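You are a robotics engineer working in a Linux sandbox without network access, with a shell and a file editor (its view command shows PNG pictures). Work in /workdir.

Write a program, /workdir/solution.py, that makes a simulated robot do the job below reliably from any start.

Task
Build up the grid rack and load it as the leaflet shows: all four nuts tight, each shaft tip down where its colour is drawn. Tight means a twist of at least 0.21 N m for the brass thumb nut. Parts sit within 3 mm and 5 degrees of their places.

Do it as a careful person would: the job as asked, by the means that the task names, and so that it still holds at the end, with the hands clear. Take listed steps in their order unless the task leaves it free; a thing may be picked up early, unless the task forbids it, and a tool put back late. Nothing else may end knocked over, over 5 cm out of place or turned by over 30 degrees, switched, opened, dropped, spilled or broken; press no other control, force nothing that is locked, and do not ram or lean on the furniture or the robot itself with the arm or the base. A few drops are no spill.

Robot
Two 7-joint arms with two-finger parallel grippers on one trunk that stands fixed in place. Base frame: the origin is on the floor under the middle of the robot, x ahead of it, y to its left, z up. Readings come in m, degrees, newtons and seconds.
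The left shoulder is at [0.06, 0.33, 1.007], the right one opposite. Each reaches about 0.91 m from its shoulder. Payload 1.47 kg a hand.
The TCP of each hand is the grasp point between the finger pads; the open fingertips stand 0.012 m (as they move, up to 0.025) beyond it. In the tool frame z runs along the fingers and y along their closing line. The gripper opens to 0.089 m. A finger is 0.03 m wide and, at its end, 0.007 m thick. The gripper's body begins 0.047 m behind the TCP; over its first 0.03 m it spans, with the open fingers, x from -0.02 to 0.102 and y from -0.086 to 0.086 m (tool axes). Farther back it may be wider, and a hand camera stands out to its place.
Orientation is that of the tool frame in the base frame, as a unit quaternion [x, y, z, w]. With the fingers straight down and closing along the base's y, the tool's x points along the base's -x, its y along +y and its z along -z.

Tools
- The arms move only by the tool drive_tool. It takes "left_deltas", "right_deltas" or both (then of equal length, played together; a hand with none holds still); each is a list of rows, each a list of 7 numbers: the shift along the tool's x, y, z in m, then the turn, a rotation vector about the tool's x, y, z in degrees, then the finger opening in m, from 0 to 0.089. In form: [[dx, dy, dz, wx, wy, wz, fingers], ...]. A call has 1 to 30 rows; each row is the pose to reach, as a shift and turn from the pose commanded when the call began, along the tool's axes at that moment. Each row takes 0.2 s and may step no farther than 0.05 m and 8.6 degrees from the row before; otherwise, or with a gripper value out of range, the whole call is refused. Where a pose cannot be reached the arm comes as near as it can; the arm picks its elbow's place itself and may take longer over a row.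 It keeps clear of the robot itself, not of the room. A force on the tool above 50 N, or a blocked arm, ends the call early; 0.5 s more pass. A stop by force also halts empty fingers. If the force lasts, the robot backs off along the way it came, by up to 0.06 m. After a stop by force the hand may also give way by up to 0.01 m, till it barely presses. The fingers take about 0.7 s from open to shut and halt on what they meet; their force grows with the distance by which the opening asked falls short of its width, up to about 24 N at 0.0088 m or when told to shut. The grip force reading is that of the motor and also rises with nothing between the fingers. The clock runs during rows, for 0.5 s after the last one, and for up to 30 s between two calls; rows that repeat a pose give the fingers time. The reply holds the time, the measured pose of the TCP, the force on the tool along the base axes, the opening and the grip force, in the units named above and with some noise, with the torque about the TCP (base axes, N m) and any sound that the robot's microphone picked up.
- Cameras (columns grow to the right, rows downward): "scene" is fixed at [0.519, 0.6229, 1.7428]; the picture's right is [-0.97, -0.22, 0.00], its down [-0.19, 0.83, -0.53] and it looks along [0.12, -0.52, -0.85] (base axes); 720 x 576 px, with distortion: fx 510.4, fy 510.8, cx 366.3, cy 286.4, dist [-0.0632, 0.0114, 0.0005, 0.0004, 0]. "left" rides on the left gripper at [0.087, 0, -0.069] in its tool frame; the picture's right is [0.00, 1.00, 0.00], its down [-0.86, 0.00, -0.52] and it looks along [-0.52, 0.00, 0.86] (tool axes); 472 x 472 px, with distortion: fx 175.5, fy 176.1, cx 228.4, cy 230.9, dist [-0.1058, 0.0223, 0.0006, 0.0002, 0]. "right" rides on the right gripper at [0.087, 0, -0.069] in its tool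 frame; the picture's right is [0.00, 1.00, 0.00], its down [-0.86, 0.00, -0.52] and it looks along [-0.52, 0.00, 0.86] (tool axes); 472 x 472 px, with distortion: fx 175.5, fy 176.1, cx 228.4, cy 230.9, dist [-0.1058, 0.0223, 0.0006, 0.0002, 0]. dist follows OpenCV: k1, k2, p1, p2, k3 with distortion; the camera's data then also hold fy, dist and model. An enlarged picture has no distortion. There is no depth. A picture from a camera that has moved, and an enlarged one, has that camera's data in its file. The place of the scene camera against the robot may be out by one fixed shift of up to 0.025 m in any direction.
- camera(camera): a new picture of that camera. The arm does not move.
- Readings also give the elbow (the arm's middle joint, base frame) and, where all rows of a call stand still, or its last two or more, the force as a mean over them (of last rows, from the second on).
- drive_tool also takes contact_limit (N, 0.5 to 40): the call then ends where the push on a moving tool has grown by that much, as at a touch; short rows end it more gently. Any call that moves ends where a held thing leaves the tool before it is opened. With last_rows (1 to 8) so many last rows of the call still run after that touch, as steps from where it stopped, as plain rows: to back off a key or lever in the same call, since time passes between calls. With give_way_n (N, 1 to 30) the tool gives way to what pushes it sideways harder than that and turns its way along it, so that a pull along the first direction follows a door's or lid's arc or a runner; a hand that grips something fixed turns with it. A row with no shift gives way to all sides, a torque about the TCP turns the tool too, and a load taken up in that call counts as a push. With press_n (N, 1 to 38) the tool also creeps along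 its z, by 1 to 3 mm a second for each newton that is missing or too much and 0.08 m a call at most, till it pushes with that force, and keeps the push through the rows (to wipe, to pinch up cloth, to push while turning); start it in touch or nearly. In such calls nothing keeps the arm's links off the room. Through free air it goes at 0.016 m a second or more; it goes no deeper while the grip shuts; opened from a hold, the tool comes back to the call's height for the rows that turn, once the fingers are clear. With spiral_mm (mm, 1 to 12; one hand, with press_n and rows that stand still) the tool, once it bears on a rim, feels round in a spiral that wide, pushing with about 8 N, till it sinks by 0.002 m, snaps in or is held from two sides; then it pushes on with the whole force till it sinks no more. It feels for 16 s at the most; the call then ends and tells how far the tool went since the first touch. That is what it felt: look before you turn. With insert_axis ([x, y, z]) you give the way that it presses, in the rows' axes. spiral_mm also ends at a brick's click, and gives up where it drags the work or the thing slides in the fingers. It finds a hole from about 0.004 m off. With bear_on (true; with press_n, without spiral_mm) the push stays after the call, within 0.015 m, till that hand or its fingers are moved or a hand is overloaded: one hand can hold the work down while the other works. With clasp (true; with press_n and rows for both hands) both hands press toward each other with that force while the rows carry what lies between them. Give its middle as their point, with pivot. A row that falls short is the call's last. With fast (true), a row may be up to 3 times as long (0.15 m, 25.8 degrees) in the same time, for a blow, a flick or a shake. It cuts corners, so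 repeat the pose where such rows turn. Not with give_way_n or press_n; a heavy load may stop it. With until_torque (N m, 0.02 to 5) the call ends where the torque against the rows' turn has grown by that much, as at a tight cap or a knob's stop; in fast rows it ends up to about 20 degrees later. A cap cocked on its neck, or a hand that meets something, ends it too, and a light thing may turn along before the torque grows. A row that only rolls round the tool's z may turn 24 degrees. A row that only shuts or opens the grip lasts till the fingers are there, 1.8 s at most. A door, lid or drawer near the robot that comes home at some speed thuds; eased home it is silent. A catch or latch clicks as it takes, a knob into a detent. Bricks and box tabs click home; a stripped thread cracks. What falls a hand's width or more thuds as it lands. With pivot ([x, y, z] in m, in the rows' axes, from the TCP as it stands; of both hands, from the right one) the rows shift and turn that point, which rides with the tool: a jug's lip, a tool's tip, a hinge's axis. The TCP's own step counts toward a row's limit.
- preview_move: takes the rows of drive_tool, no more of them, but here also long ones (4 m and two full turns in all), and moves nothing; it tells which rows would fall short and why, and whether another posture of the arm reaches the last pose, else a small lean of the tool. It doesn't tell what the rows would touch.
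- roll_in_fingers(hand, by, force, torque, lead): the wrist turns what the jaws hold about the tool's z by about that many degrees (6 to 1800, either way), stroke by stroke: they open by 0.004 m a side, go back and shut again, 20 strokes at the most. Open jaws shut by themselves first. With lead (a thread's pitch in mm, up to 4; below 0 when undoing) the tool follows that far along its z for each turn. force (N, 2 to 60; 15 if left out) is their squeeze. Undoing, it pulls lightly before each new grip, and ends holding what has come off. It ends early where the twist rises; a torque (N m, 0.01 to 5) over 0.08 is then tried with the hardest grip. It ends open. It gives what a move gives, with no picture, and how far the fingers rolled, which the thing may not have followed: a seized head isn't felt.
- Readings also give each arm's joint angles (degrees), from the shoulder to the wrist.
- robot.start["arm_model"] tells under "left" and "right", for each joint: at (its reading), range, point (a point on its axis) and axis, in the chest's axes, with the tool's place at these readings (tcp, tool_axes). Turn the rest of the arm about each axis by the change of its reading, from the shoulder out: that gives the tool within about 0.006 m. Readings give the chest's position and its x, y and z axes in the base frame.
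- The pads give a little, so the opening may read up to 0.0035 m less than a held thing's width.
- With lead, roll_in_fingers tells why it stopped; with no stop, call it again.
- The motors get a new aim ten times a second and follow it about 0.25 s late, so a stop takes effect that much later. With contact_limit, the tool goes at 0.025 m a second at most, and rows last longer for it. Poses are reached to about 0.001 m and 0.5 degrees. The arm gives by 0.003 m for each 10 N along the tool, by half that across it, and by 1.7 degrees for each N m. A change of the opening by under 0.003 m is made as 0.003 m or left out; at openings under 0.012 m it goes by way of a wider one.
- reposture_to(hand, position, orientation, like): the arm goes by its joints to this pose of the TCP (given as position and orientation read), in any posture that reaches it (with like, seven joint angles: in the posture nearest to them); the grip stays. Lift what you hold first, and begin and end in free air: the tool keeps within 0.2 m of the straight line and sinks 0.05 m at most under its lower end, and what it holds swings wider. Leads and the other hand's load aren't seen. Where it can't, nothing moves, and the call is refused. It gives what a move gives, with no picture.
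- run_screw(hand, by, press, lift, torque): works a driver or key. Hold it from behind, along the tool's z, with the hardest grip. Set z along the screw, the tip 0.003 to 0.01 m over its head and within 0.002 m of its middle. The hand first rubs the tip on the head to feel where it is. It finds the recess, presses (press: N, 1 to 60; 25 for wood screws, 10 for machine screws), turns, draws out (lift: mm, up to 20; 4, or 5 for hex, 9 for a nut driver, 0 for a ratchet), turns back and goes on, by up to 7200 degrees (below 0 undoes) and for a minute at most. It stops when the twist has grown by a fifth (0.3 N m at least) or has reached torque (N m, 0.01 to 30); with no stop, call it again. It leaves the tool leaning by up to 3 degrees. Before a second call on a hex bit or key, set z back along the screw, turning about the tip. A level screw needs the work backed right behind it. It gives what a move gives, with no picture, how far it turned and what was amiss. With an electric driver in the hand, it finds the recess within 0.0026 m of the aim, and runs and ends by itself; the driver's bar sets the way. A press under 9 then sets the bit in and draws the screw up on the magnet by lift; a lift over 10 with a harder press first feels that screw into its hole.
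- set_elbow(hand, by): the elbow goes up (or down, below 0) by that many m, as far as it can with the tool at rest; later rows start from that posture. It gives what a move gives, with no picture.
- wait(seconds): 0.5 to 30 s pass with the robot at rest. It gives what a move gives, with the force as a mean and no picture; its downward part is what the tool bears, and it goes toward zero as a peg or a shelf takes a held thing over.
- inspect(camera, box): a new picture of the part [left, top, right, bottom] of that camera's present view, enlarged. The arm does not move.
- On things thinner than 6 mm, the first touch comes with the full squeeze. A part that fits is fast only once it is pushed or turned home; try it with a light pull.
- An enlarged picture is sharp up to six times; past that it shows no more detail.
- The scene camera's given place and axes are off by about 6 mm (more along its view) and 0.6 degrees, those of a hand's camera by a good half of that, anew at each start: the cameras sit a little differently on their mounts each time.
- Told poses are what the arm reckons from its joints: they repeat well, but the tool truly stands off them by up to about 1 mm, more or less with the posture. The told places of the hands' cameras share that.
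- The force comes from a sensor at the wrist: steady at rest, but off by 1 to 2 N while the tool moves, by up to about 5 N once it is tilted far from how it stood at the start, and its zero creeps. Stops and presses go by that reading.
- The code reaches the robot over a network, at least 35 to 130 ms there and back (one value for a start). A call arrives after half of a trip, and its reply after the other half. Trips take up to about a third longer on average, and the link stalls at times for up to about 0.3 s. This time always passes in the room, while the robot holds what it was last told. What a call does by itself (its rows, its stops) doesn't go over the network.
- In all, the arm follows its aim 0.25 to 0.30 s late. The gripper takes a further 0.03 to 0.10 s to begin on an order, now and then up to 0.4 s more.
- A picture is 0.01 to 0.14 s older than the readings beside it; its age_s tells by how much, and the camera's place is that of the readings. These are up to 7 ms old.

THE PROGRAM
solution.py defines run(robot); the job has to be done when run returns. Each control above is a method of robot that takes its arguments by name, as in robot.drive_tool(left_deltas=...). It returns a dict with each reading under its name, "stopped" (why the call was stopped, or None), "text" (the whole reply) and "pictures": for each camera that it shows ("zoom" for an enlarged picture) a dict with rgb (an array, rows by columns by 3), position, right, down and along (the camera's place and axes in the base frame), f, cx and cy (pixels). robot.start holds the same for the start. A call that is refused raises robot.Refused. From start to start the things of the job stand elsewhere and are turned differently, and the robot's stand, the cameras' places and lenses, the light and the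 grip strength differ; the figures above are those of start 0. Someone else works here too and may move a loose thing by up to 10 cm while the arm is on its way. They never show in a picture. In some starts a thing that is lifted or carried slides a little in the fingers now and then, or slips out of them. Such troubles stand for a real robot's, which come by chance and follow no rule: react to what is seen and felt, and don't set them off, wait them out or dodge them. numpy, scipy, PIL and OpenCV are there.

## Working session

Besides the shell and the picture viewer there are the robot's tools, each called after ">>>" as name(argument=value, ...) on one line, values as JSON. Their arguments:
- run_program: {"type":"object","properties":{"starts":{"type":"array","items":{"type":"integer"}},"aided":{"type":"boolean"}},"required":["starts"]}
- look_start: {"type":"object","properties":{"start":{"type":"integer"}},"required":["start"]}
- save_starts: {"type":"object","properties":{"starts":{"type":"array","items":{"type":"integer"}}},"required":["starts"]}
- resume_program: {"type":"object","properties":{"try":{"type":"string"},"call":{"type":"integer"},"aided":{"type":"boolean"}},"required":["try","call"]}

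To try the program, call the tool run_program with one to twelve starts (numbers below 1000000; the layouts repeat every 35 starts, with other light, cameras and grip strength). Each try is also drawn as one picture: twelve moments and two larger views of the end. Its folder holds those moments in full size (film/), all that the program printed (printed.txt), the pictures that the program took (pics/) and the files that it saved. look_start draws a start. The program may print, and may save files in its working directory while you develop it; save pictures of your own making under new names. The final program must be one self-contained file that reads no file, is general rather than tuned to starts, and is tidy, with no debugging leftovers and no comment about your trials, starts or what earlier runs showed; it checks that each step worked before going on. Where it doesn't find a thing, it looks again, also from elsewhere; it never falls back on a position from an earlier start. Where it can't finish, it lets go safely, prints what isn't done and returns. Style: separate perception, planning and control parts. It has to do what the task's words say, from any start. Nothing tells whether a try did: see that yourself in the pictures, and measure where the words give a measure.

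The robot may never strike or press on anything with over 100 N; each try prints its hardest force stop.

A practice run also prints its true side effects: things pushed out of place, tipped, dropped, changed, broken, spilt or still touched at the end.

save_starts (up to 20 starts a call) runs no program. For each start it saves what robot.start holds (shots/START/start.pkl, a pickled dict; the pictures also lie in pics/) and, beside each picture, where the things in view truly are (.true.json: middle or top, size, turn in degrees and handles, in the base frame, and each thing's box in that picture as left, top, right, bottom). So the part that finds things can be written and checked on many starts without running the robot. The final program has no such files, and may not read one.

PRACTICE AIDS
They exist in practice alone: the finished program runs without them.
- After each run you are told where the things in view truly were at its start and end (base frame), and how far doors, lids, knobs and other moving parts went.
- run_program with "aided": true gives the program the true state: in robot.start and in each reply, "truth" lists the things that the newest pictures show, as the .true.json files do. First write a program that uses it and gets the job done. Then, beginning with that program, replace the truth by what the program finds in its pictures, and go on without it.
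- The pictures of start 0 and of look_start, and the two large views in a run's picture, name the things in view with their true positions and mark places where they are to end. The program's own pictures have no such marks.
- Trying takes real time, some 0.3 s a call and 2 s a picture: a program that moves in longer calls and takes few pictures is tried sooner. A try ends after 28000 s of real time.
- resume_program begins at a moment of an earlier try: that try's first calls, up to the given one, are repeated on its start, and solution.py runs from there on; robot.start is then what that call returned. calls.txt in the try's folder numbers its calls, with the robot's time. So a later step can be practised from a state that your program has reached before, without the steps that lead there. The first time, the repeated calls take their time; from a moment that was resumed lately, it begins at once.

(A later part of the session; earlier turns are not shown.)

```bash
cd /workdir; sed -n 155,490p src/c_plan.py
```

```text
            turn = Rotation.from_matrix(pose.R @ tool.transpose(0, 2, 1)).as_rotvec()
            error = np.hstack([pose.p - tcp, 0.2 * turn])
            miss = np.linalg.norm(error, axis=1)
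            if k == rounds or miss.max() < 2e-4:
                break
            jacobian = self.jacobian(tcp, points, axes)
            normal = jacobian.transpose(0, 2, 1) @ jacobian
            normal += (2e-5 + 0.1 * miss ** 2)[:, None, None] * np.eye(6)
            step = np.degrees(jacobian @ np.linalg.solve(normal, error[:, :, None]))[:, :, 0]
            step /= np.maximum(1, np.abs(step).max(1, keepdims=True) / 15)
            joints = np.clip(joints + step, self.low + 3, self.high - 3)
        return joints, miss

    def postures(self, pose):
        """Many postures, with the elbow roughly on top, that reach a pose."""
        swing = self.zero[0] + self.axes[0, 2] * wrapped(
            self.bearing(pose.p) - heading(np.cross(self.axes[1], UP)))
        middle = np.array([wrapped(swing), 20, 0, 100, 0, 10, 0])
        spread = np.array([60, 40, 70, 40, 70, 70, 70])
        seeds = middle + spread * np.random.default_rng(0).uniform(-1, 1, (64, 7))
        joints, miss = self.solve(pose, np.vstack([middle, seeds]), 40)
        return joints[miss < 5e-4]

    def follow(self, joints, poses):
        """The postures along a way (poses by postures by 7) and the worst miss of each."""
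        track, worst = [joints], np.zeros(len(joints))
        for pose in poses:
            joints, miss = self.solve(pose, joints, 4)
            track.append(joints)
            worst = np.maximum(worst, miss)
        return np.array(track), worst

    def agility(self, joints):
        """How freely the tool can move in its worst direction; zero where the arm is singular."""
        tcp, _, points, axes = self.forward(joints)
        return np.linalg.svd(self.jacobian(tcp, points, axes), compute_uv=False)[:, -1]

    def link_spheres(self, joints):
        """Centres and radii of spheres at the elbow, at the wrist, and along the links; the forearm curves aside."""
        tcp, tool, points, axes = self.forward(joints)
        elbow, wrist = points[:, 3], points[:, 4]
        back, aside = axes[:, 4] * self.handedness, axes[:, 5] * self.handedness
        centres = [elbow, wrist, (elbow + self.shoulder) / 2, (wrist + tcp - tool[:, :, 2] * self.wrist_back) / 2]
        centres += [wrist + back * far + aside * off for far, off, _ in FOREARM]
        return np.stack(centres, 1), np.array([0.07, 0.052, 0.07, 0.05, *(radius for *_, radius in FOREARM)])

    def all_spheres(self, joints, hand):
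        """The links' spheres together with spheres that ride on the tool."""
        tcp, tool, _, _ = self.forward(joints)
        centres, radii = self.link_spheres(joints)
        riding = tcp[:, None] + hand[:, :3] @ tool.transpose(0, 2, 1)
        return np.concatenate([centres, riding], 1), np.concatenate([radii, hand[:, 3]])

    def strain(self, joints, poses, solids):
        """How ill each posture suits the way through the poses; infinite if not at all."""
        way = along(poses, 0.025, 6.0)
        track, miss = self.follow(joints, way)
        margin = np.minimum(track - self.low, self.high - track)
        cost = (np.maximum(0, 45 - margin.min(0)) ** 2).sum(1) / 400
        cost += np.maximum(0, 45 - track[:, :, 3].min(0)) ** 2 / 200
        twist = np.abs(track[:, :, [2, 4]]).max(0)
        cost += ((twist / [60, 70]) ** 2 + (twist / 80) ** 4).sum(1)
        agility = self.agility(track.reshape(-1, 7)).reshape(track.shape[:2]).min(0)
        cost += (np.maximum(0, 0.035 - agility) / 0.015) ** 2
        if way:
            steps = np.linalg.norm(np.diff(track, axis=0), axis=2)
            cost += steps.mean(0) / 10 + steps.max(0) ** 2 / 400
        centres, radii = self.link_spheres(track.reshape(-1, 7))
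        gap = clearance(centres, radii, solids).reshape(track.shape[:2]).min(0)
        elbow = centres[:, 0].reshape(*track.shape[:2], 3) - self.shoulder
        wrist = centres[:, 1].reshape(*track.shape[:2], 3) - self.shoulder
        aside = np.cross(UP, wrist)
        swing = np.abs((elbow * aside).sum(2)) / np.linalg.norm(aside, axis=2)
        cost += (swing.max(0) / 0.16) ** 2 + np.maximum(0, 0.05 - gap) ** 2 / 0.0003
        cost += np.maximum(0, 0.03 - elbow[:, :, 2].min(0)) * 30
        return np.where((miss < 0.0015) & (gap > 0.008), cost, np.inf)

    def best_posture(self, poses, solids, now):
        """The posture in which to begin the way through the poses, and its strain."""
        joints = self.postures(poses[0])
        if not len(joints):
            return None, np.inf
        cost = self.strain(joints, poses, solids)
        best = np.argmin(cost + np.abs(joints - now).max(1) / 150)
        return joints[best], cost[best]


class Bench:
    """Where the things are."""

    def __init__(self, rack):
        self.rack = rack
        self.fixtures = {}
        self.plate_stand = None
        self.loose, self.built, self.lost = [], [], []

    @property
    def table(self):
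        return self.rack.p[2] - TABLE_DEPTH

    def at(self, x, y, z):
        return at(self.rack, x, y, z)

    def obstacles(self, but=None):
        """All that stands on the table, but for one part."""
        solids = [slab(self.rack, PLATE_HALF, -TABLE_DEPTH, 0), slab(self.rack, (0.075, 0.148), -TABLE_DEPTH, -0.01)]
        solids += [slab(upright(self.at(*corner, 0), 0), [STUD_RADIUS], 0, STUD_HEIGHT) for corner in CORNERS]
        solids += [solid for fixture in self.fixtures.values() for solid in fixture]
        return solids + [solid for part in self.loose + self.built if part is not but for solid in part_solids(part)]

    def solids(self, but=None):
        return [slab(self.rack, (1.0, 1.0), -0.2, -TABLE_DEPTH), *self.obstacles(but)]

    def without(self, part):
        bench = copy.copy(self)
        bench.loose = [other for other in self.loose if other is not part]
        return bench

    def finished(self):
        """The bench as it will be once the grid plate is on the rack."""
        bench = copy.copy(self)
        bench.loose = [part for part in self.loose if part.kind not in (SPACER, PLATE)]
        bench.fixtures = {**self.fixtures, "rack": [slab(self.rack, PLATE_HALF, 0, DECK_HEIGHT)]}
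        return bench

    def enter(self, parts):
        """Takes newly seen parts for loose ones."""
        self.loose = apart(self.built + parts + self.loose)[len(self.built):]

    def enter_holders(self):
        """Notes the pegs, the stand and the tray in which the parts are laid out."""
        solids = self.fixtures["holders"] = []

        def block(point, yaw, half, height):
            solids.append(slab(upright(np.append(point[:2], self.table), yaw), half, 0, height))

        for part in self.loose:
            if part.kind == SPACER:
                block(part.middle, heading(self.rack.R[:, 0]), (0.018, 0.033), SPACER_STAND_HEIGHT)
                block(part.middle, 0, [STUD_RADIUS], 0.038)
            elif part.kind == PLATE:
                self.plate_stand = upright(part.pose.p, wrapped(heading(part.pose.R[:, 0]), 180))
                for y, half in ((-0.04, (0.08, 0.006)), (0.04, (0.08, 0.006)), (0.0, (0.006, 0.04))):
                    block(at(part.pose, 0, y), heading(part.pose.R[:, 0]), half, PLATE_STAND_HEIGHT)
            elif part.kind != NUT:
                for depth, half, height in ((0.004, 0.004, 0.028), (0.1665, 0.0065, 0.045), (0.087, 0.087, 0.003)):
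                    block(at(part.pose, 0, 0, -depth), heading(part.pose.R[:, 2]), (half, 0.029), height)

    def explains(self, sighting, kind):
        """Whether the leaflet, or a known part that looks alike, lies on a line of sight."""
        alike = [part for part in self.loose + self.built
                 if part.kind == kind or (kind == SPACER and part.kind.colour in SHAFTS)]
        if clearance(sighting.line, 0.0, [solid for part in alike for solid in part_solids(part)]) < -0.001:
            return True
        return clearance(sighting.line, 0.0, self.fixtures.get("leaflet", [])) < 0.0

    def admits(self, part):
        """Whether a newly seen part is none of the known ones and, if it has no telling colour, rests on something."""
        if part not in apart(self.built + self.loose + [part]):
            return False
        spheres = part_spheres(part)
        wide = [solid for solid in self.solids() if solid.half[0] > STUD_RADIUS]
        return part.kind != SPACER or (clearance(spheres[:, :3], spheres[:, 3], self.solids()) < 0.007
                                       and clearance(spheres[:, :3], spheres[:, 3], wide) > -0.009)


def within_reach(model, pose):
    """A pose drawn toward the shoulder as far as the arm is too short."""
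    for _ in range(20):
        if model.spare_reach(pose) < 0.012:
            pose = shifted(pose, -0.01 * level(model.bearing(pose.p)))
    return pose


def rising(model, pose, height, slant=UP):
    """A way from a pose up to a height, as straight as the arm's reach allows."""
    rises = np.linspace(0, height - pose.p[2], int(max(0.0, height - pose.p[2]) / 0.035 + 1.9))[1:]
    return [pose] + [within_reach(model, shifted(pose, slant * rise)) for rise in rises]


def squeeze(way, spheres, solids):
    """How much closer than it has to the tool comes to anything along a way."""
    gap = gaps(stacked([way[0], *along(way, 0.008, 3.0)]), spheres, solids)
    return max(0.0, min(0.006, gap[0] - 0.001, gap[-1] - 0.001) - gap.min())


def escape(model, pose, spheres, bench):
    """The direction in which the tool best rises from a pose: straight up, or slanting where that is too tight."""
    best, least = UP, np.inf
    for slant in [UP] + [UP + level(yaw) * slope for slope in (0.15, 0.35, 0.7) for yaw in range(0, 360, 45)]:
        tight = squeeze(rising(model, pose, bench.table + 0.3, slant), spheres, bench.solids())
        if tight < least:
            best, least = slant, tight
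        if not least:
            break
    return best


def viewpoint(model, target, swing, slant, distance, bench):
    """A free tool pose whose camera sees the target from about this far, slanting from straight down."""
    yaw = model.bearing(target) + swing
    lens = target + rotation(level(yaw - 90), slant) @ UP * distance
    for tilt in range(int(15 + slant), 66, 5):
        pose = tool_at(lens, yaw, tilt, CAMERA_IN_TOOL)
        if model.spare_reach(pose) > 0.03:
            break
    spheres = np.vstack([finger_spheres(FULL_OPENING), hand_spheres(FULL_OPENING)])
    poses = stacked([within_reach(model, shifted(pose, UP * rise)) for rise in np.arange(0, 0.25, 0.03)])
    return among(poses, np.minimum(gaps(poses, spheres, bench.solids()), 0.03).argmax())


def clear_route(model, joints, start, goal, spheres, bench):
    """The lowest way from start to goal that keeps the arm and its load well clear."""
    solids = bench.solids()
    ends = stacked([start, goal])
    narrow = gaps(ends, spheres, solids) - 0.002
    slants = [escape(model, pose, spheres, bench) for pose in (start, goal)]
    for height in np.arange(min(ends.p[:, 2]), bench.table + 0.45, 0.03):
        up, down = rising(model, start, height, slants[0]), rising(model, goal, height, slants[1])[::-1]
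        across = stacked(between(up[-1], down[0], 0.01, 3.0))
        away = np.linalg.norm(across.p[:, None] - ends.p, axis=2)
        if (gaps(across, spheres, solids) >= np.minimum(0.02, (narrow + away / 5).min(1))).all():
            track, _ = model.follow(joints[None], along(up + down, 0.04, 8.0))
            links = clearance(*model.link_spheres(track[:, 0]), solids)
            if links.min() > min(0.015, links[0] - 0.005, links[-1] - 0.005):
                break
    return up + down


ROUTE_STEP = 0.015
ROUTE_MARGIN = 0.012


def lowest_heights(spots, axes, spheres, bench):
    """How far down the tool can come over each spot on the table."""
    solids = bench.solids()
    heights, steps = np.full(len(spots), bench.table + 0.45), np.full(len(spots), 0.02)
    going = np.arange(len(spots))
    while len(going):
        trial = heights[going] - steps[going]
        spare = gaps(Pose(np.column_stack([spots[going], trial]), axes[going]), spheres, solids) - ROUTE_MARGIN
        going = going[spare > -0.002]
        heights[going], steps[going] = trial[spare > -0.002], np.maximum(spare[spare > -0.002], 0.005)
    return heights


def low_route(model, start, goal, spheres, bench):
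    """The way for an upright load that keeps it low over the table and far from the table's edge."""
    ends = np.array([start.p[:2], goal.p[:2]])
    lines = [np.arange(low, high, ROUTE_STEP) for low, high in zip(ends.min(0) - (0.04, 0.1), ends.max(0) + (0.12, 0.1))]
    spots = np.vstack([ends, np.stack(np.meshgrid(*lines), -1).reshape(-1, 2)])
    away = np.linalg.norm(spots[:, None] - ends, axis=2)
    turn = Rotation.from_matrix(start.R.T @ goal.R).as_rotvec()
    axes = start.R @ Rotation.from_rotvec(np.outer(away[:, 0] / (away.sum(1) + 1e-9), turn)).as_matrix()
    heights = lowest_heights(spots, axes, spheres, bench)
    heights[:2] = np.maximum(heights[:2], (start.p[2], goal.p[2]))
    poses = Pose(np.column_stack([spots, heights]), axes)
    inward = (poses.p - bench.rack.p) @ bench.rack.R[:, 0] - TABLE_FRONT
    risk = (0.02 + heights - heights.min()) * (1 + 8 * np.exp(-inward / 0.06))
    risk[model.spare_reach(poses) < 0.012] *= 100
    a, b = cKDTree(spots).query_pairs(1.5 * ROUTE_STEP, output_type="ndarray").T
    lengths = np.linalg.norm(spots[a] - spots[b], axis=1) + np.abs(heights[a] - heights[b]) + 1e-6
    _, onward = dijkstra(csr_matrix((lengths * (risk[a] + risk[b]), (a, b)), (len(spots),) * 2),
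                         directed=False, indices=1, return_predecessors=True)
    path = [0]
    while path[-1] != 1:
        path.append(onward[path[-1]])
    raised = maximum_filter1d(heights[path], 3)
    return [start, *(Pose(np.append(spots[k], height), axes[k]) for k, height in zip(path, raised)), goal]


def withdrawn(pose, distance):
    """A pose, or many, drawn back along the fingers."""
    return Pose(pose.p - pose.R[..., 2] * distance, pose.R)


def standing(held, point, yaw):
    """The tool pose, heading yaw, that stands a held part upright with its top at a point."""
    axes = rotation(UP, yaw - 90 - heading(held.R[1])) @ held.R.T
    return Pose(point - axes @ held.p, axes)


def stud_stations(model, held, stud, length, depth):
    """Tool poses for a held part of this length: beside a stud's top, over it, and lowered by depth.

    The hand faces the stud aslant where the arm's joints would else line up."""
    def over(yaw):
        return standing(held, stud + UP * (length + 0.005), yaw)

    def agility(yaw):
        joints = model.postures(over(yaw))
        usual = joints[(np.abs(joints[:, 2]) < 45) & (np.abs(joints[:, 4]) < 130)]
        return min(model.agility(usual).min(), 0.018) if len(usual) and model.spare_reach(over(yaw)) > 0.02 else 0.0

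    yaw = max(model.bearing(stud) + np.array([0, 35 * np.sign(model.shoulder[1])]), key=agility)
    return [shifted(over(yaw), UP * 0.012 - level(yaw) * 0.03), over(yaw), shifted(over(yaw), -UP * depth)]


def facing(tool):
    """The heading of a tool whose closing line is level."""
    return heading(tool.R[:, 1]) + 90


def room(model, many, opening, bench):
    """How freely the hand stands at each of many poses; its pads may come close to the table."""
    fingers = gaps(many, finger_spheres(opening), bench.obstacles(), 0.015)
    body = gaps(many, hand_spheres(opening), bench.solids(), 0.015)
    return np.minimum(np.minimum(fingers, body), model.spare_reach(many) - 0.002)


def ease(model, many):
    """How readily the arm swings to each of many poses and turns the closing line there, up to zero."""
    natural = np.cross(many.p - model.shoulder, UP)
    natural /= np.linalg.norm(natural, axis=1, keepdims=True)
    turn = np.arccos(np.clip((many.R[:, :, 1] * natural).sum(1), -1, 1))
    return -np.degrees(turn + np.abs(np.arcsin(natural[:, 0]))) / 25


# Ways to hold a round part: tool poses in its frame with their merits, its width and the opening to come with.
Holds = namedtuple("Holds", "poses merits width opening")
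# A way to take a part; held is the part's frame in the tool's.
Grip = namedtuple("Grip", "side pose approach held width opening space merit")
Drag = namedtuple("Drag", "side pose opening shift merit")
LEAST_SPACE = 0.0025
ROLLS = np.array([rotation(UP, roll) for roll in range(0, 360, 10)])


def holds(kind, width, opening, rows):
    """Holds from rows of a depth on the part's axis, the tool's tilt to it, the tool's point there and a merit."""
    poses = stacked([tool_at(-UP * depth, 0, tilt, point) for depth, tilt, point, _ in rows])
    free = gaps(poses, hand_spheres(width), part_solids(Part(kind, upright([0, 0, 0], 0)))) > 0.002
    return Holds(among(poses, free), np.array([row[3] for row in rows])[free], width, opening)


NUT_OPENING = 0.037
NUT_PAD_HEIGHT = 0.003
```

```bash
cd /workdir; sed -n 1,380p src/e_job.py
```

```text
# ---------------------------------------------------------------------------
# The job
# ---------------------------------------------------------------------------
WORK_AREA = np.array([0.72, 0.0, 0.78])
# Views are given by the swing round the target and the slant from straight down.
CALIBRATION_VIEWS = [(0, 10), (45, 25), (60, 15), (0, 3), (-60, 15), (-45, 25)]
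MEASURING_VIEWS = [(50, 28), (-50, 28)]
LOOKOUTS = list(itertools.product((-0.1, 0.12), (-0.52, -0.26, 0.0, 0.26, 0.52)))
PLATE_SLOPES = [(x, y) for y in (0, 9, -9, 20, -20) for x in (0, 9, -9, 18, -18, 27, -27, 36, -36, 45, -45)]
TRIES = 8
NUMERICAL_ERRORS = (ValueError, IndexError, np.linalg.LinAlgError, cv2.error)


class Cell:
    """The robot at its bench: looking round, and keeping track of the things."""

    def __init__(self, robot):
        self.link = Link(robot)
        self.bench = Bench(upright(WORK_AREA, 0.0))
        self.bench.fixtures["unseen"] = [slab(self.bench.rack, (0.3, 0.7), -TABLE_DEPTH, 0.17)]
        self.hands = {side: Hand(self.link, side, self.bench) for side in SIDES}
        self.models = [hand.model for hand in self.hands.values()]
        self.eyes = {name: Eye(self.link, name, self.hands) for name in (*SIDES, "scene")}
        self.racks = {}
        self.colours = None
        self.blind_spots, self.balked = [], []
        self.seats = None

    def park(self, side):
        hand, aside = self.hands[side], 1 if side == "left" else -1
        rest = tool_at(hand.model.shoulder + [0.32, aside * 0.14, 0.11], aside * 20, 15)
        if np.linalg.norm(hand.pose.p - rest.p) > 0.02:
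            hand.travel([rest])

    def use(self, side):
        """The hand of one side, with the other out of its way and the rack as this arm measures it."""
        self.park(SIDES[1 - SIDES.index(side)])
        self.bench.rack = self.racks.get(side, self.bench.rack)
        return self.hands[side]

    def side_of(self, point):
        return "left" if point[1] > 0 else "right"

    def look(self, side, target, radius, swing=0.0, slant=5.0, distance=0.35):
        hand = self.use(side)
        hand.travel([viewpoint(hand.model, target, swing, slant, distance, self.bench)], FULL_OPENING)
        return self.eyes[side].zoom(target, radius)

    def survey(self):
        self.bench.loose = []
        self.spot_rack()
        for side in reversed(SIDES):
            self.calibrate(side)
            self.scan(side)
            if self.colours is None:
                self.read_leaflet(side)
        if self.colours is None:
            raise Failure("the leaflet could not be read")
        self.bench.enter_holders()
        del self.bench.fixtures["unseen"]

    def spot_rack(self):
        """Finds the rack roughly: with the scene camera, past the parked arms, then with the hands' cameras."""
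        def views():
            yield self.eyes["scene"].view()
            for side in SIDES:
                self.park(side)
            yield self.eyes["scene"].view()
            for side in SIDES:
                yield self.look(side, WORK_AREA, 0.4, distance=0.45)

        for view in views():
            rack = find_rack(view, WORK_AREA, (0.25, 0.45), 0.12, np.arange(-44, 45, 4))
            if rack is not None:
                self.bench.rack = rack
                self.bench.fixtures["unseen"] = [slab(rack, (0.25, 0.55), -TABLE_DEPTH, 0.13)]
                return
        raise Failure("the rack was not found")

    def calibrate(self, side):
        """Measures the rack, and how the hand's camera sits, from all round."""
        rack, views = None, []
        for swing, slant in CALIBRATION_VIEWS:
            views.append(self.look(side, self.bench.rack.p, 0.17, swing, slant))
            rack = rack or find_rack(views[-1], self.bench.rack.p, (0.05, 0.05), 0.04,
                                     heading(self.bench.rack.R[:, 0]) + np.arange(-8, 9, 4))
            self.bench.rack = rack or self.bench.rack
        mount, rack, quality = calibrate(views, self.bench.rack)
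        if quality < 0.4:
            raise Failure(f"the {side} camera did not make out the rack")
        eye = self.eyes[side]
        eye.mount, eye.cast = mount, eye.cast * colour_cast(views, rack)
        self.racks[side] = self.bench.rack = rack

    def read_leaflet(self, side):
        """Reads the colours from the leaflet's view from above, and notes where its board stands."""
        eye = self.eyes[side]
        self.look(side, self.bench.at(0.25, -0.1, 0), 0.2, slant=40, distance=0.45)
        for y, x in itertools.product((-0.15, -0.35, 0.05, 0.25, 0.45), (0.25, 0.12)):
            view = eye.zoom(self.bench.at(x, y, 0.02), 0.17)
            found = find_map(view)
            if found:
                view = eye.zoom(view.at_height(found[1], self.bench.table + MAP_HEIGHT).mean(0), 0.07)
                again = find_map(view)
                if again and again[0] == found[0]:
                    self.colours = again[0]
                    board = leaflet_frame(view, again[1], self.bench.table)
                    self.bench.fixtures["leaflet"] = [slab(board, LEAFLET_HALF, -0.01, 0.004)]
                    return

    def scan(self, side):
        """Looks over the rack and over one side of it for the parts as they are laid out."""
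        bench = self.bench
        for y in (0.0, 0.32 if side == "left" else -0.32):
            middle = bench.at(-0.02, y, -0.03)
            view = self.look(side, middle, 0.27, slant=10, distance=0.4)
            bench.enter(find_nuts(view, bench.table))
            if y < 0:
                bench.enter(find_shafts(view, bench.rack.p[2]))
            if y > 0:
                tops = np.append(middle[:2], bench.table + SPACER_STAND_HEIGHT + SPACER_LENGTH)
                bench.enter(find_spacers(view, tops, (0.27, 0.27)))
                plate = find_plate(view, np.append(middle[:2], bench.table), (0.15, 0.15), [PLATE_STAND_HEIGHT + PLATE_THICKNESS])
                bench.loose += [] if plate is None else [Part(PLATE, plate)]

    def examine(self, side, kind, centre, radius):
        """A part of a kind that is not yet known, lying in any way near centre; or None."""
        bench, first = self.bench, self.look(side, centre, radius)
        if kind == PLATE:
            plate = find_plate(self.eyes[side].view(), centre, (0.14, 0.16), np.arange(-0.03, 0.17, 0.02), PLATE_SLOPES)
            return None if plate is None else Part(PLATE, plate)

        def unexplained(view):
            return [seen for seen in sightings(view, kind, centre, radius, bench.table) if not bench.explains(seen, kind)]

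        if not unexplained(first):
            return None
        views = [first] + [self.look(side, centre, radius, swing, slant) for swing, slant in MEASURING_VIEWS]
        for sighting in itertools.chain(*(unexplained(view)[:4] for view in views)):
            part = measure(views, kind, sighting, bench.table)
            if part is not None and bench.admits(part):
                return part
        return None

    def seek(self, kind, near):
        """Looks for a part of a kind, first where it was last and then all over the table; whether it was found."""
        bench = self.bench
        lookouts = sorted((bench.at(x, y, 0) for x, y in LOOKOUTS), key=lambda point: np.linalg.norm((point - near)[:2]))
        for centre in [np.append(near[:2], bench.rack.p[2]), *lookouts]:
            part = self.examine(self.side_of(centre), kind, centre, 0.18)
            if part is not None:
                bench.loose.insert(0, part)
                return True
        return False

    def seek_lost(self):
        while self.bench.lost:
            part = self.bench.lost[-1]
            self.seek(part.kind, part.middle)
            self.bench.lost.pop()

    def stock(self, kind):
        """The loose parts of a kind, the last found first; looks for one if none is known."""
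        if not any(part.kind == kind for part in self.bench.loose) and not self.seek(kind, self.bench.at(0, 0.3, 0)):
            raise Failure(f"no {kind.name} was found")
        return [part for part in self.bench.loose if part.kind == kind]

    def stud_top(self, side, corner):
        """A stud's top as the hand's camera sees it from where it is."""
        guess = self.bench.at(*corner, STUD_HEIGHT)
        top = locate(self.eyes[side].zoom(guess, 0.015), STUD_OUTLINE, guess, 0.004)
        return guess if top is None or np.linalg.norm(top - guess) > 0.004 else top

    def top_near(self, side, kind, guess, within, rise, plugged=False):
        """The middle of an upright part's top face as the hand's camera sees it from where it is, or None."""
        view = self.eyes[side].zoom(guess, kind.stretches[0][2] + within + 0.005)
        return find_top(view, kind, guess, within, rise, plugged)


class Handler(Cell):
    """Taking loose parts up and setting them down."""

    def balks(self, pose):
        """How often the fingers have failed to get to about this pose."""
        return sum(np.linalg.norm(pose.p - other.p) < 0.015 and angle_between(pose.R, other.R) < 15 for other in self.balked)

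    def workable(self, part, grips, onward):
        """One of the first grips that an arm can easily go on from, and its way; onward gives the poses to follow."""
        solids, best, least = self.bench.solids(part), (None, None), 50.0
        for rank, grip in enumerate(grips[:30]):
            hand = self.hands[grip.side]
            way = [grip.approach, grip.pose, grip.approach, *onward(grip)]
            strain = rank + 15 * self.balks(grip.pose) + hand.model.best_posture(way, solids, hand.joints)[1]
            if strain < least:
                best, least = (grip, way), strain
            if least < rank + 8:
                break
        return best

    def close_look(self, side, part):
        """The part as the hand's camera sees it from where it is. It counts as lost till it is in the fingers.

        A part that was missed here before, and then found in the same place, is only hidden from this side."""
        eye = self.eyes[side]
        seen = refit(eye.view() if part.kind == PLATE else eye.zoom(part.middle, part.kind.length / 2 + 0.025), part)
        self.bench.loose.remove(part)
        self.bench.lost.append(part)
        if seen is None and all(np.linalg.norm(part.middle - spot) > 0.005 for spot in self.blind_spots):
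            self.blind_spots.append(part.middle)
            raise Failure(f"the {part.kind.name} was not where it had been")
        return seen or part

    def grasp(self, part, grip, way):
        """Shuts a hand on a part; gives the hand."""
        hand = self.use(grip.side)
        self.balked.append(grip.pose)
        hand.travel(way, grip.opening)
        seen = self.close_look(grip.side, part)
        change = compose(seen.pose, inverse(part.pose))
        approach, pose = compose(change, grip.approach), compose(change, grip.pose)
        hand.settle(approach, 0.001)
        if hand.feel_to(pose, 4.0, 0.005) > 0.004 or not hand.shut_on(grip.width):
            hand.fingers(grip.opening)
            hand.float_to(approach, step=0.01)
            raise Failure(f"the fingers missed the {part.kind.name}")
        self.balked.pop()
        self.bench.lost.remove(part)
        hand.hold(part.kind, compose(pose, grip.held))
        return hand

    def pick(self, part, grip, way):
        """Takes a part up and lifts it off what it lies on; gives the hand."""
        hand = self.grasp(part, grip, way)
        axis = hand.load.pose.R[:, 2]
        upright_rod = part.kind not in (NUT, PLATE) and axis[2] > 0.6
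        hand.glide(shifted(hand.aim, axis * 0.042 if upright_rod else UP * (0.008 if part.kind == NUT else 0.03)), step=0.008)
        return hand

    def fetch(self, part, choice, onward, sides=SIDES):
        """Picks a part up by one of these holds; where none will do, moves it to a better place instead."""
        models = [self.hands[side].model for side in sides]
        grip, way = self.workable(part, free_grips(models, part, choice, self.bench) if choice else [], onward)
        if grip is None:
            self.rearrange(part)
            raise Failure(f"the {part.kind.name} had to be moved first")
        return self.pick(part, grip, way)

    def rearrange(self, part):
        """Moves a part to the front of the rack, turned as near as can be to the way it is wanted."""
        pairs = transfers(self.models, part, self.bench)
        downs = {id(grip): down for grip, down in pairs}
        grip, way = self.workable(part, [grip for grip, _ in pairs], lambda grip: [shifted(downs[id(grip)], UP * 0.1), downs[id(grip)]])
        if grip is not None:
            self.put_down(self.pick(part, grip, way), downs[id(grip)], grip.opening)
        elif part.kind == NUT and abs(part.lean - 90) > 75:
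            self.drag(part)
        else:
            raise Failure(f"there is no room to take the {part.kind.name}")

    def restore_plate(self, plate):
        """Lifts the grid plate back onto its stand, or slides it there where only outer holes have room."""
        model, stand = self.hands["left"].model, self.bench.plate_stand
        options = [] if stand is None else shifting_grips(model, plate, self.bench)
        grip, way = self.workable(plate, options, lambda grip: [compose(stand, inverse(grip.held))])
        if grip is None:
            raise Failure("there is no room to take the grid plate")
        if np.linalg.norm(grip.held.p) < 0.04:
            self.unload(self.pick(plate, grip, way))
        else:
            hand = self.grasp(plate, grip, way)
            hand.move(shifted(way[-1], UP * 0.002), step=0.005, angle=2.0, contact_limit=20.0)
            hand.let_go(PLATE_OPENING, UP * 0.05)

    def put_down(self, hand, down, opening):
        hand.carry(shifted(down, UP * 0.015), down)
        hand.feel_to(shifted(down, -UP * 0.004), 3.0, 0.002)
        hand.let_go(opening, UP * 0.05)
        self.seek_lost()

    def bearable(self, drag):
        hand = self.hands[drag.side]
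        return hand.model.best_posture([drag.pose, shifted(drag.pose, drag.shift)], self.bench.solids(), hand.joints)[1] < 50

    def drag(self, nut):
        """Hooks a fingertip into a nut's bore and draws it to where there is more room."""
        drags = [drag for drag in nut_drags(self.models, nut, self.bench) if self.bearable(drag)]
        if not drags:
            raise Failure("there is no room to move a nut")
        drag = min(drags, key=lambda drag: self.balks(drag.pose))
        hand = self.use(drag.side)
        self.balked.append(drag.pose)
        hand.travel([shifted(drag.pose, UP * 0.03), drag.pose, shifted(drag.pose, drag.shift)], drag.opening)
        over = shifted(drag.pose, self.close_look(drag.side, nut).middle - nut.middle + UP * 0.01)
        hand.settle(over, 0.0004)
        hand.feel_to(shifted(over, -UP * 0.016), 3.0, 0.001)
        hand.wipe(drag.shift, 6.0)
        hand.float_to(shifted(hand.pose, UP * 0.033), step=0.01)
        self.seek_lost()

    def measure_held(self, hand):
        """Finds the round part in a hand; whether it lies there about as it was thought to."""
        eye, load = self.eyes[hand.side], hand.load
        seen = None
        if (load.lean < 8 or load.kind.colour in SHAFTS) and unit(at(hand.pose, *CAMERA_IN_TOOL) - load.pose.p)[2] > 0.8:
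            seen = find_end_on(eye.zoom(load.pose.p, load.kind.stretches[0][2] + 0.012), load)
        seen = seen or find_held(eye.zoom((load.pose.p + hand.pose.p) / 2, 0.06), load, hand.pose)
        if seen is None:
            raise Failure(f"the {load.kind.name} is not seen in the hand")
        if load.kind.colour in SHAFTS and hand.side == "left":
            axis = find_axis(self.eyes["right"].zoom(seen.middle, 0.12), seen, hand.pose)
            seen = seen if axis is None else Part(seen.kind, pointing(seen.pose.p, axis))
        load = hand.load
        hand.hold(load.kind, seen.pose)
        return np.linalg.norm(seen.pose.p - load.pose.p) < 0.006 and np.linalg.norm(seen.pose.R[:, 2] - load.pose.R[:, 2]) < 0.05

    def present(self, hand, stations):
        """Brings the load to the first of the stations that suit the way it lies in the fingers when it gets there."""
        for _ in range(3):
            way = stations(hand.held.pose)
            if room(hand.model, stacked(way), hand.opening, self.bench).min() < 0 and self.unload(hand):
                raise Failure("a part had slid too far in the fingers")
            hand.carry(*way)
            if self.measure_held(hand):
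                return
        raise Failure(f"the {hand.held.kind.name} keeps sliding in the fingers")

    def unload(self, hand):
        """Sets what a hand holds down, the grid plate on its stand; whether there was a place for it."""
        if hand.held.kind == PLATE:
            stand, opening = self.bench.plate_stand, PLATE_OPENING
            down = stand and compose(stand, inverse(hand.held.pose))
        else:
            opening = min(FULL_OPENING, hand.opening + 0.016)
            down, _ = set_down(hand.model, hand.load, hand.held.pose, opening, self.bench)
        if down is not None:
            self.put_down(hand, down, opening)
        return down is not None

    def persist(self, step, *arguments):
        """Repeats a step till it succeeds. A part that it fails with twice in the hand is set down and taken anew."""
        stuck = 0
        for tries_left in reversed(range(TRIES)):
            try:
                for hand in self.hands.values():
                    if hand.held and stuck > 1:
                        self.unload(hand)
                return step(*arguments)
            except (Failure, *NUMERICAL_ERRORS) as error:
                if not tries_left:
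                    raise Failure(error) from error
                stuck = stuck + 1 if self.holder() else 0
                self.back_off()
        return None

    def stand_clear(self):
        """Sets down what the hands hold and takes them away from the bench."""
        for _ in range(3):
            with contextlib.suppress(Failure):
                for hand in self.hands.values():
                    if hand.held and not self.unload(hand):
                        hand.feel_to(shifted(hand.pose, -UP * 0.25))
                        hand.let_go(FULL_OPENING, UP * 0.05)
                for side in SIDES:
                    self.park(side)
                return

    def holder(self):
        return next((hand for hand in self.hands.values() if hand.held), None)

    def back_off(self):
        """Lifts the empty hands away from whatever lies near their fingers."""
        for hand in self.hands.values():
            if not hand.held and hand.pose.p[2] < self.bench.table + 0.25:
                hand.rise_to(hand.pose.p[2] + 0.06, step=0.015)


class Job(Handler):
    """The leaflet's steps. A place is the middle of a built-in part's top face, in the rack's frame."""

    def install(self, kind, place, fit):
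```

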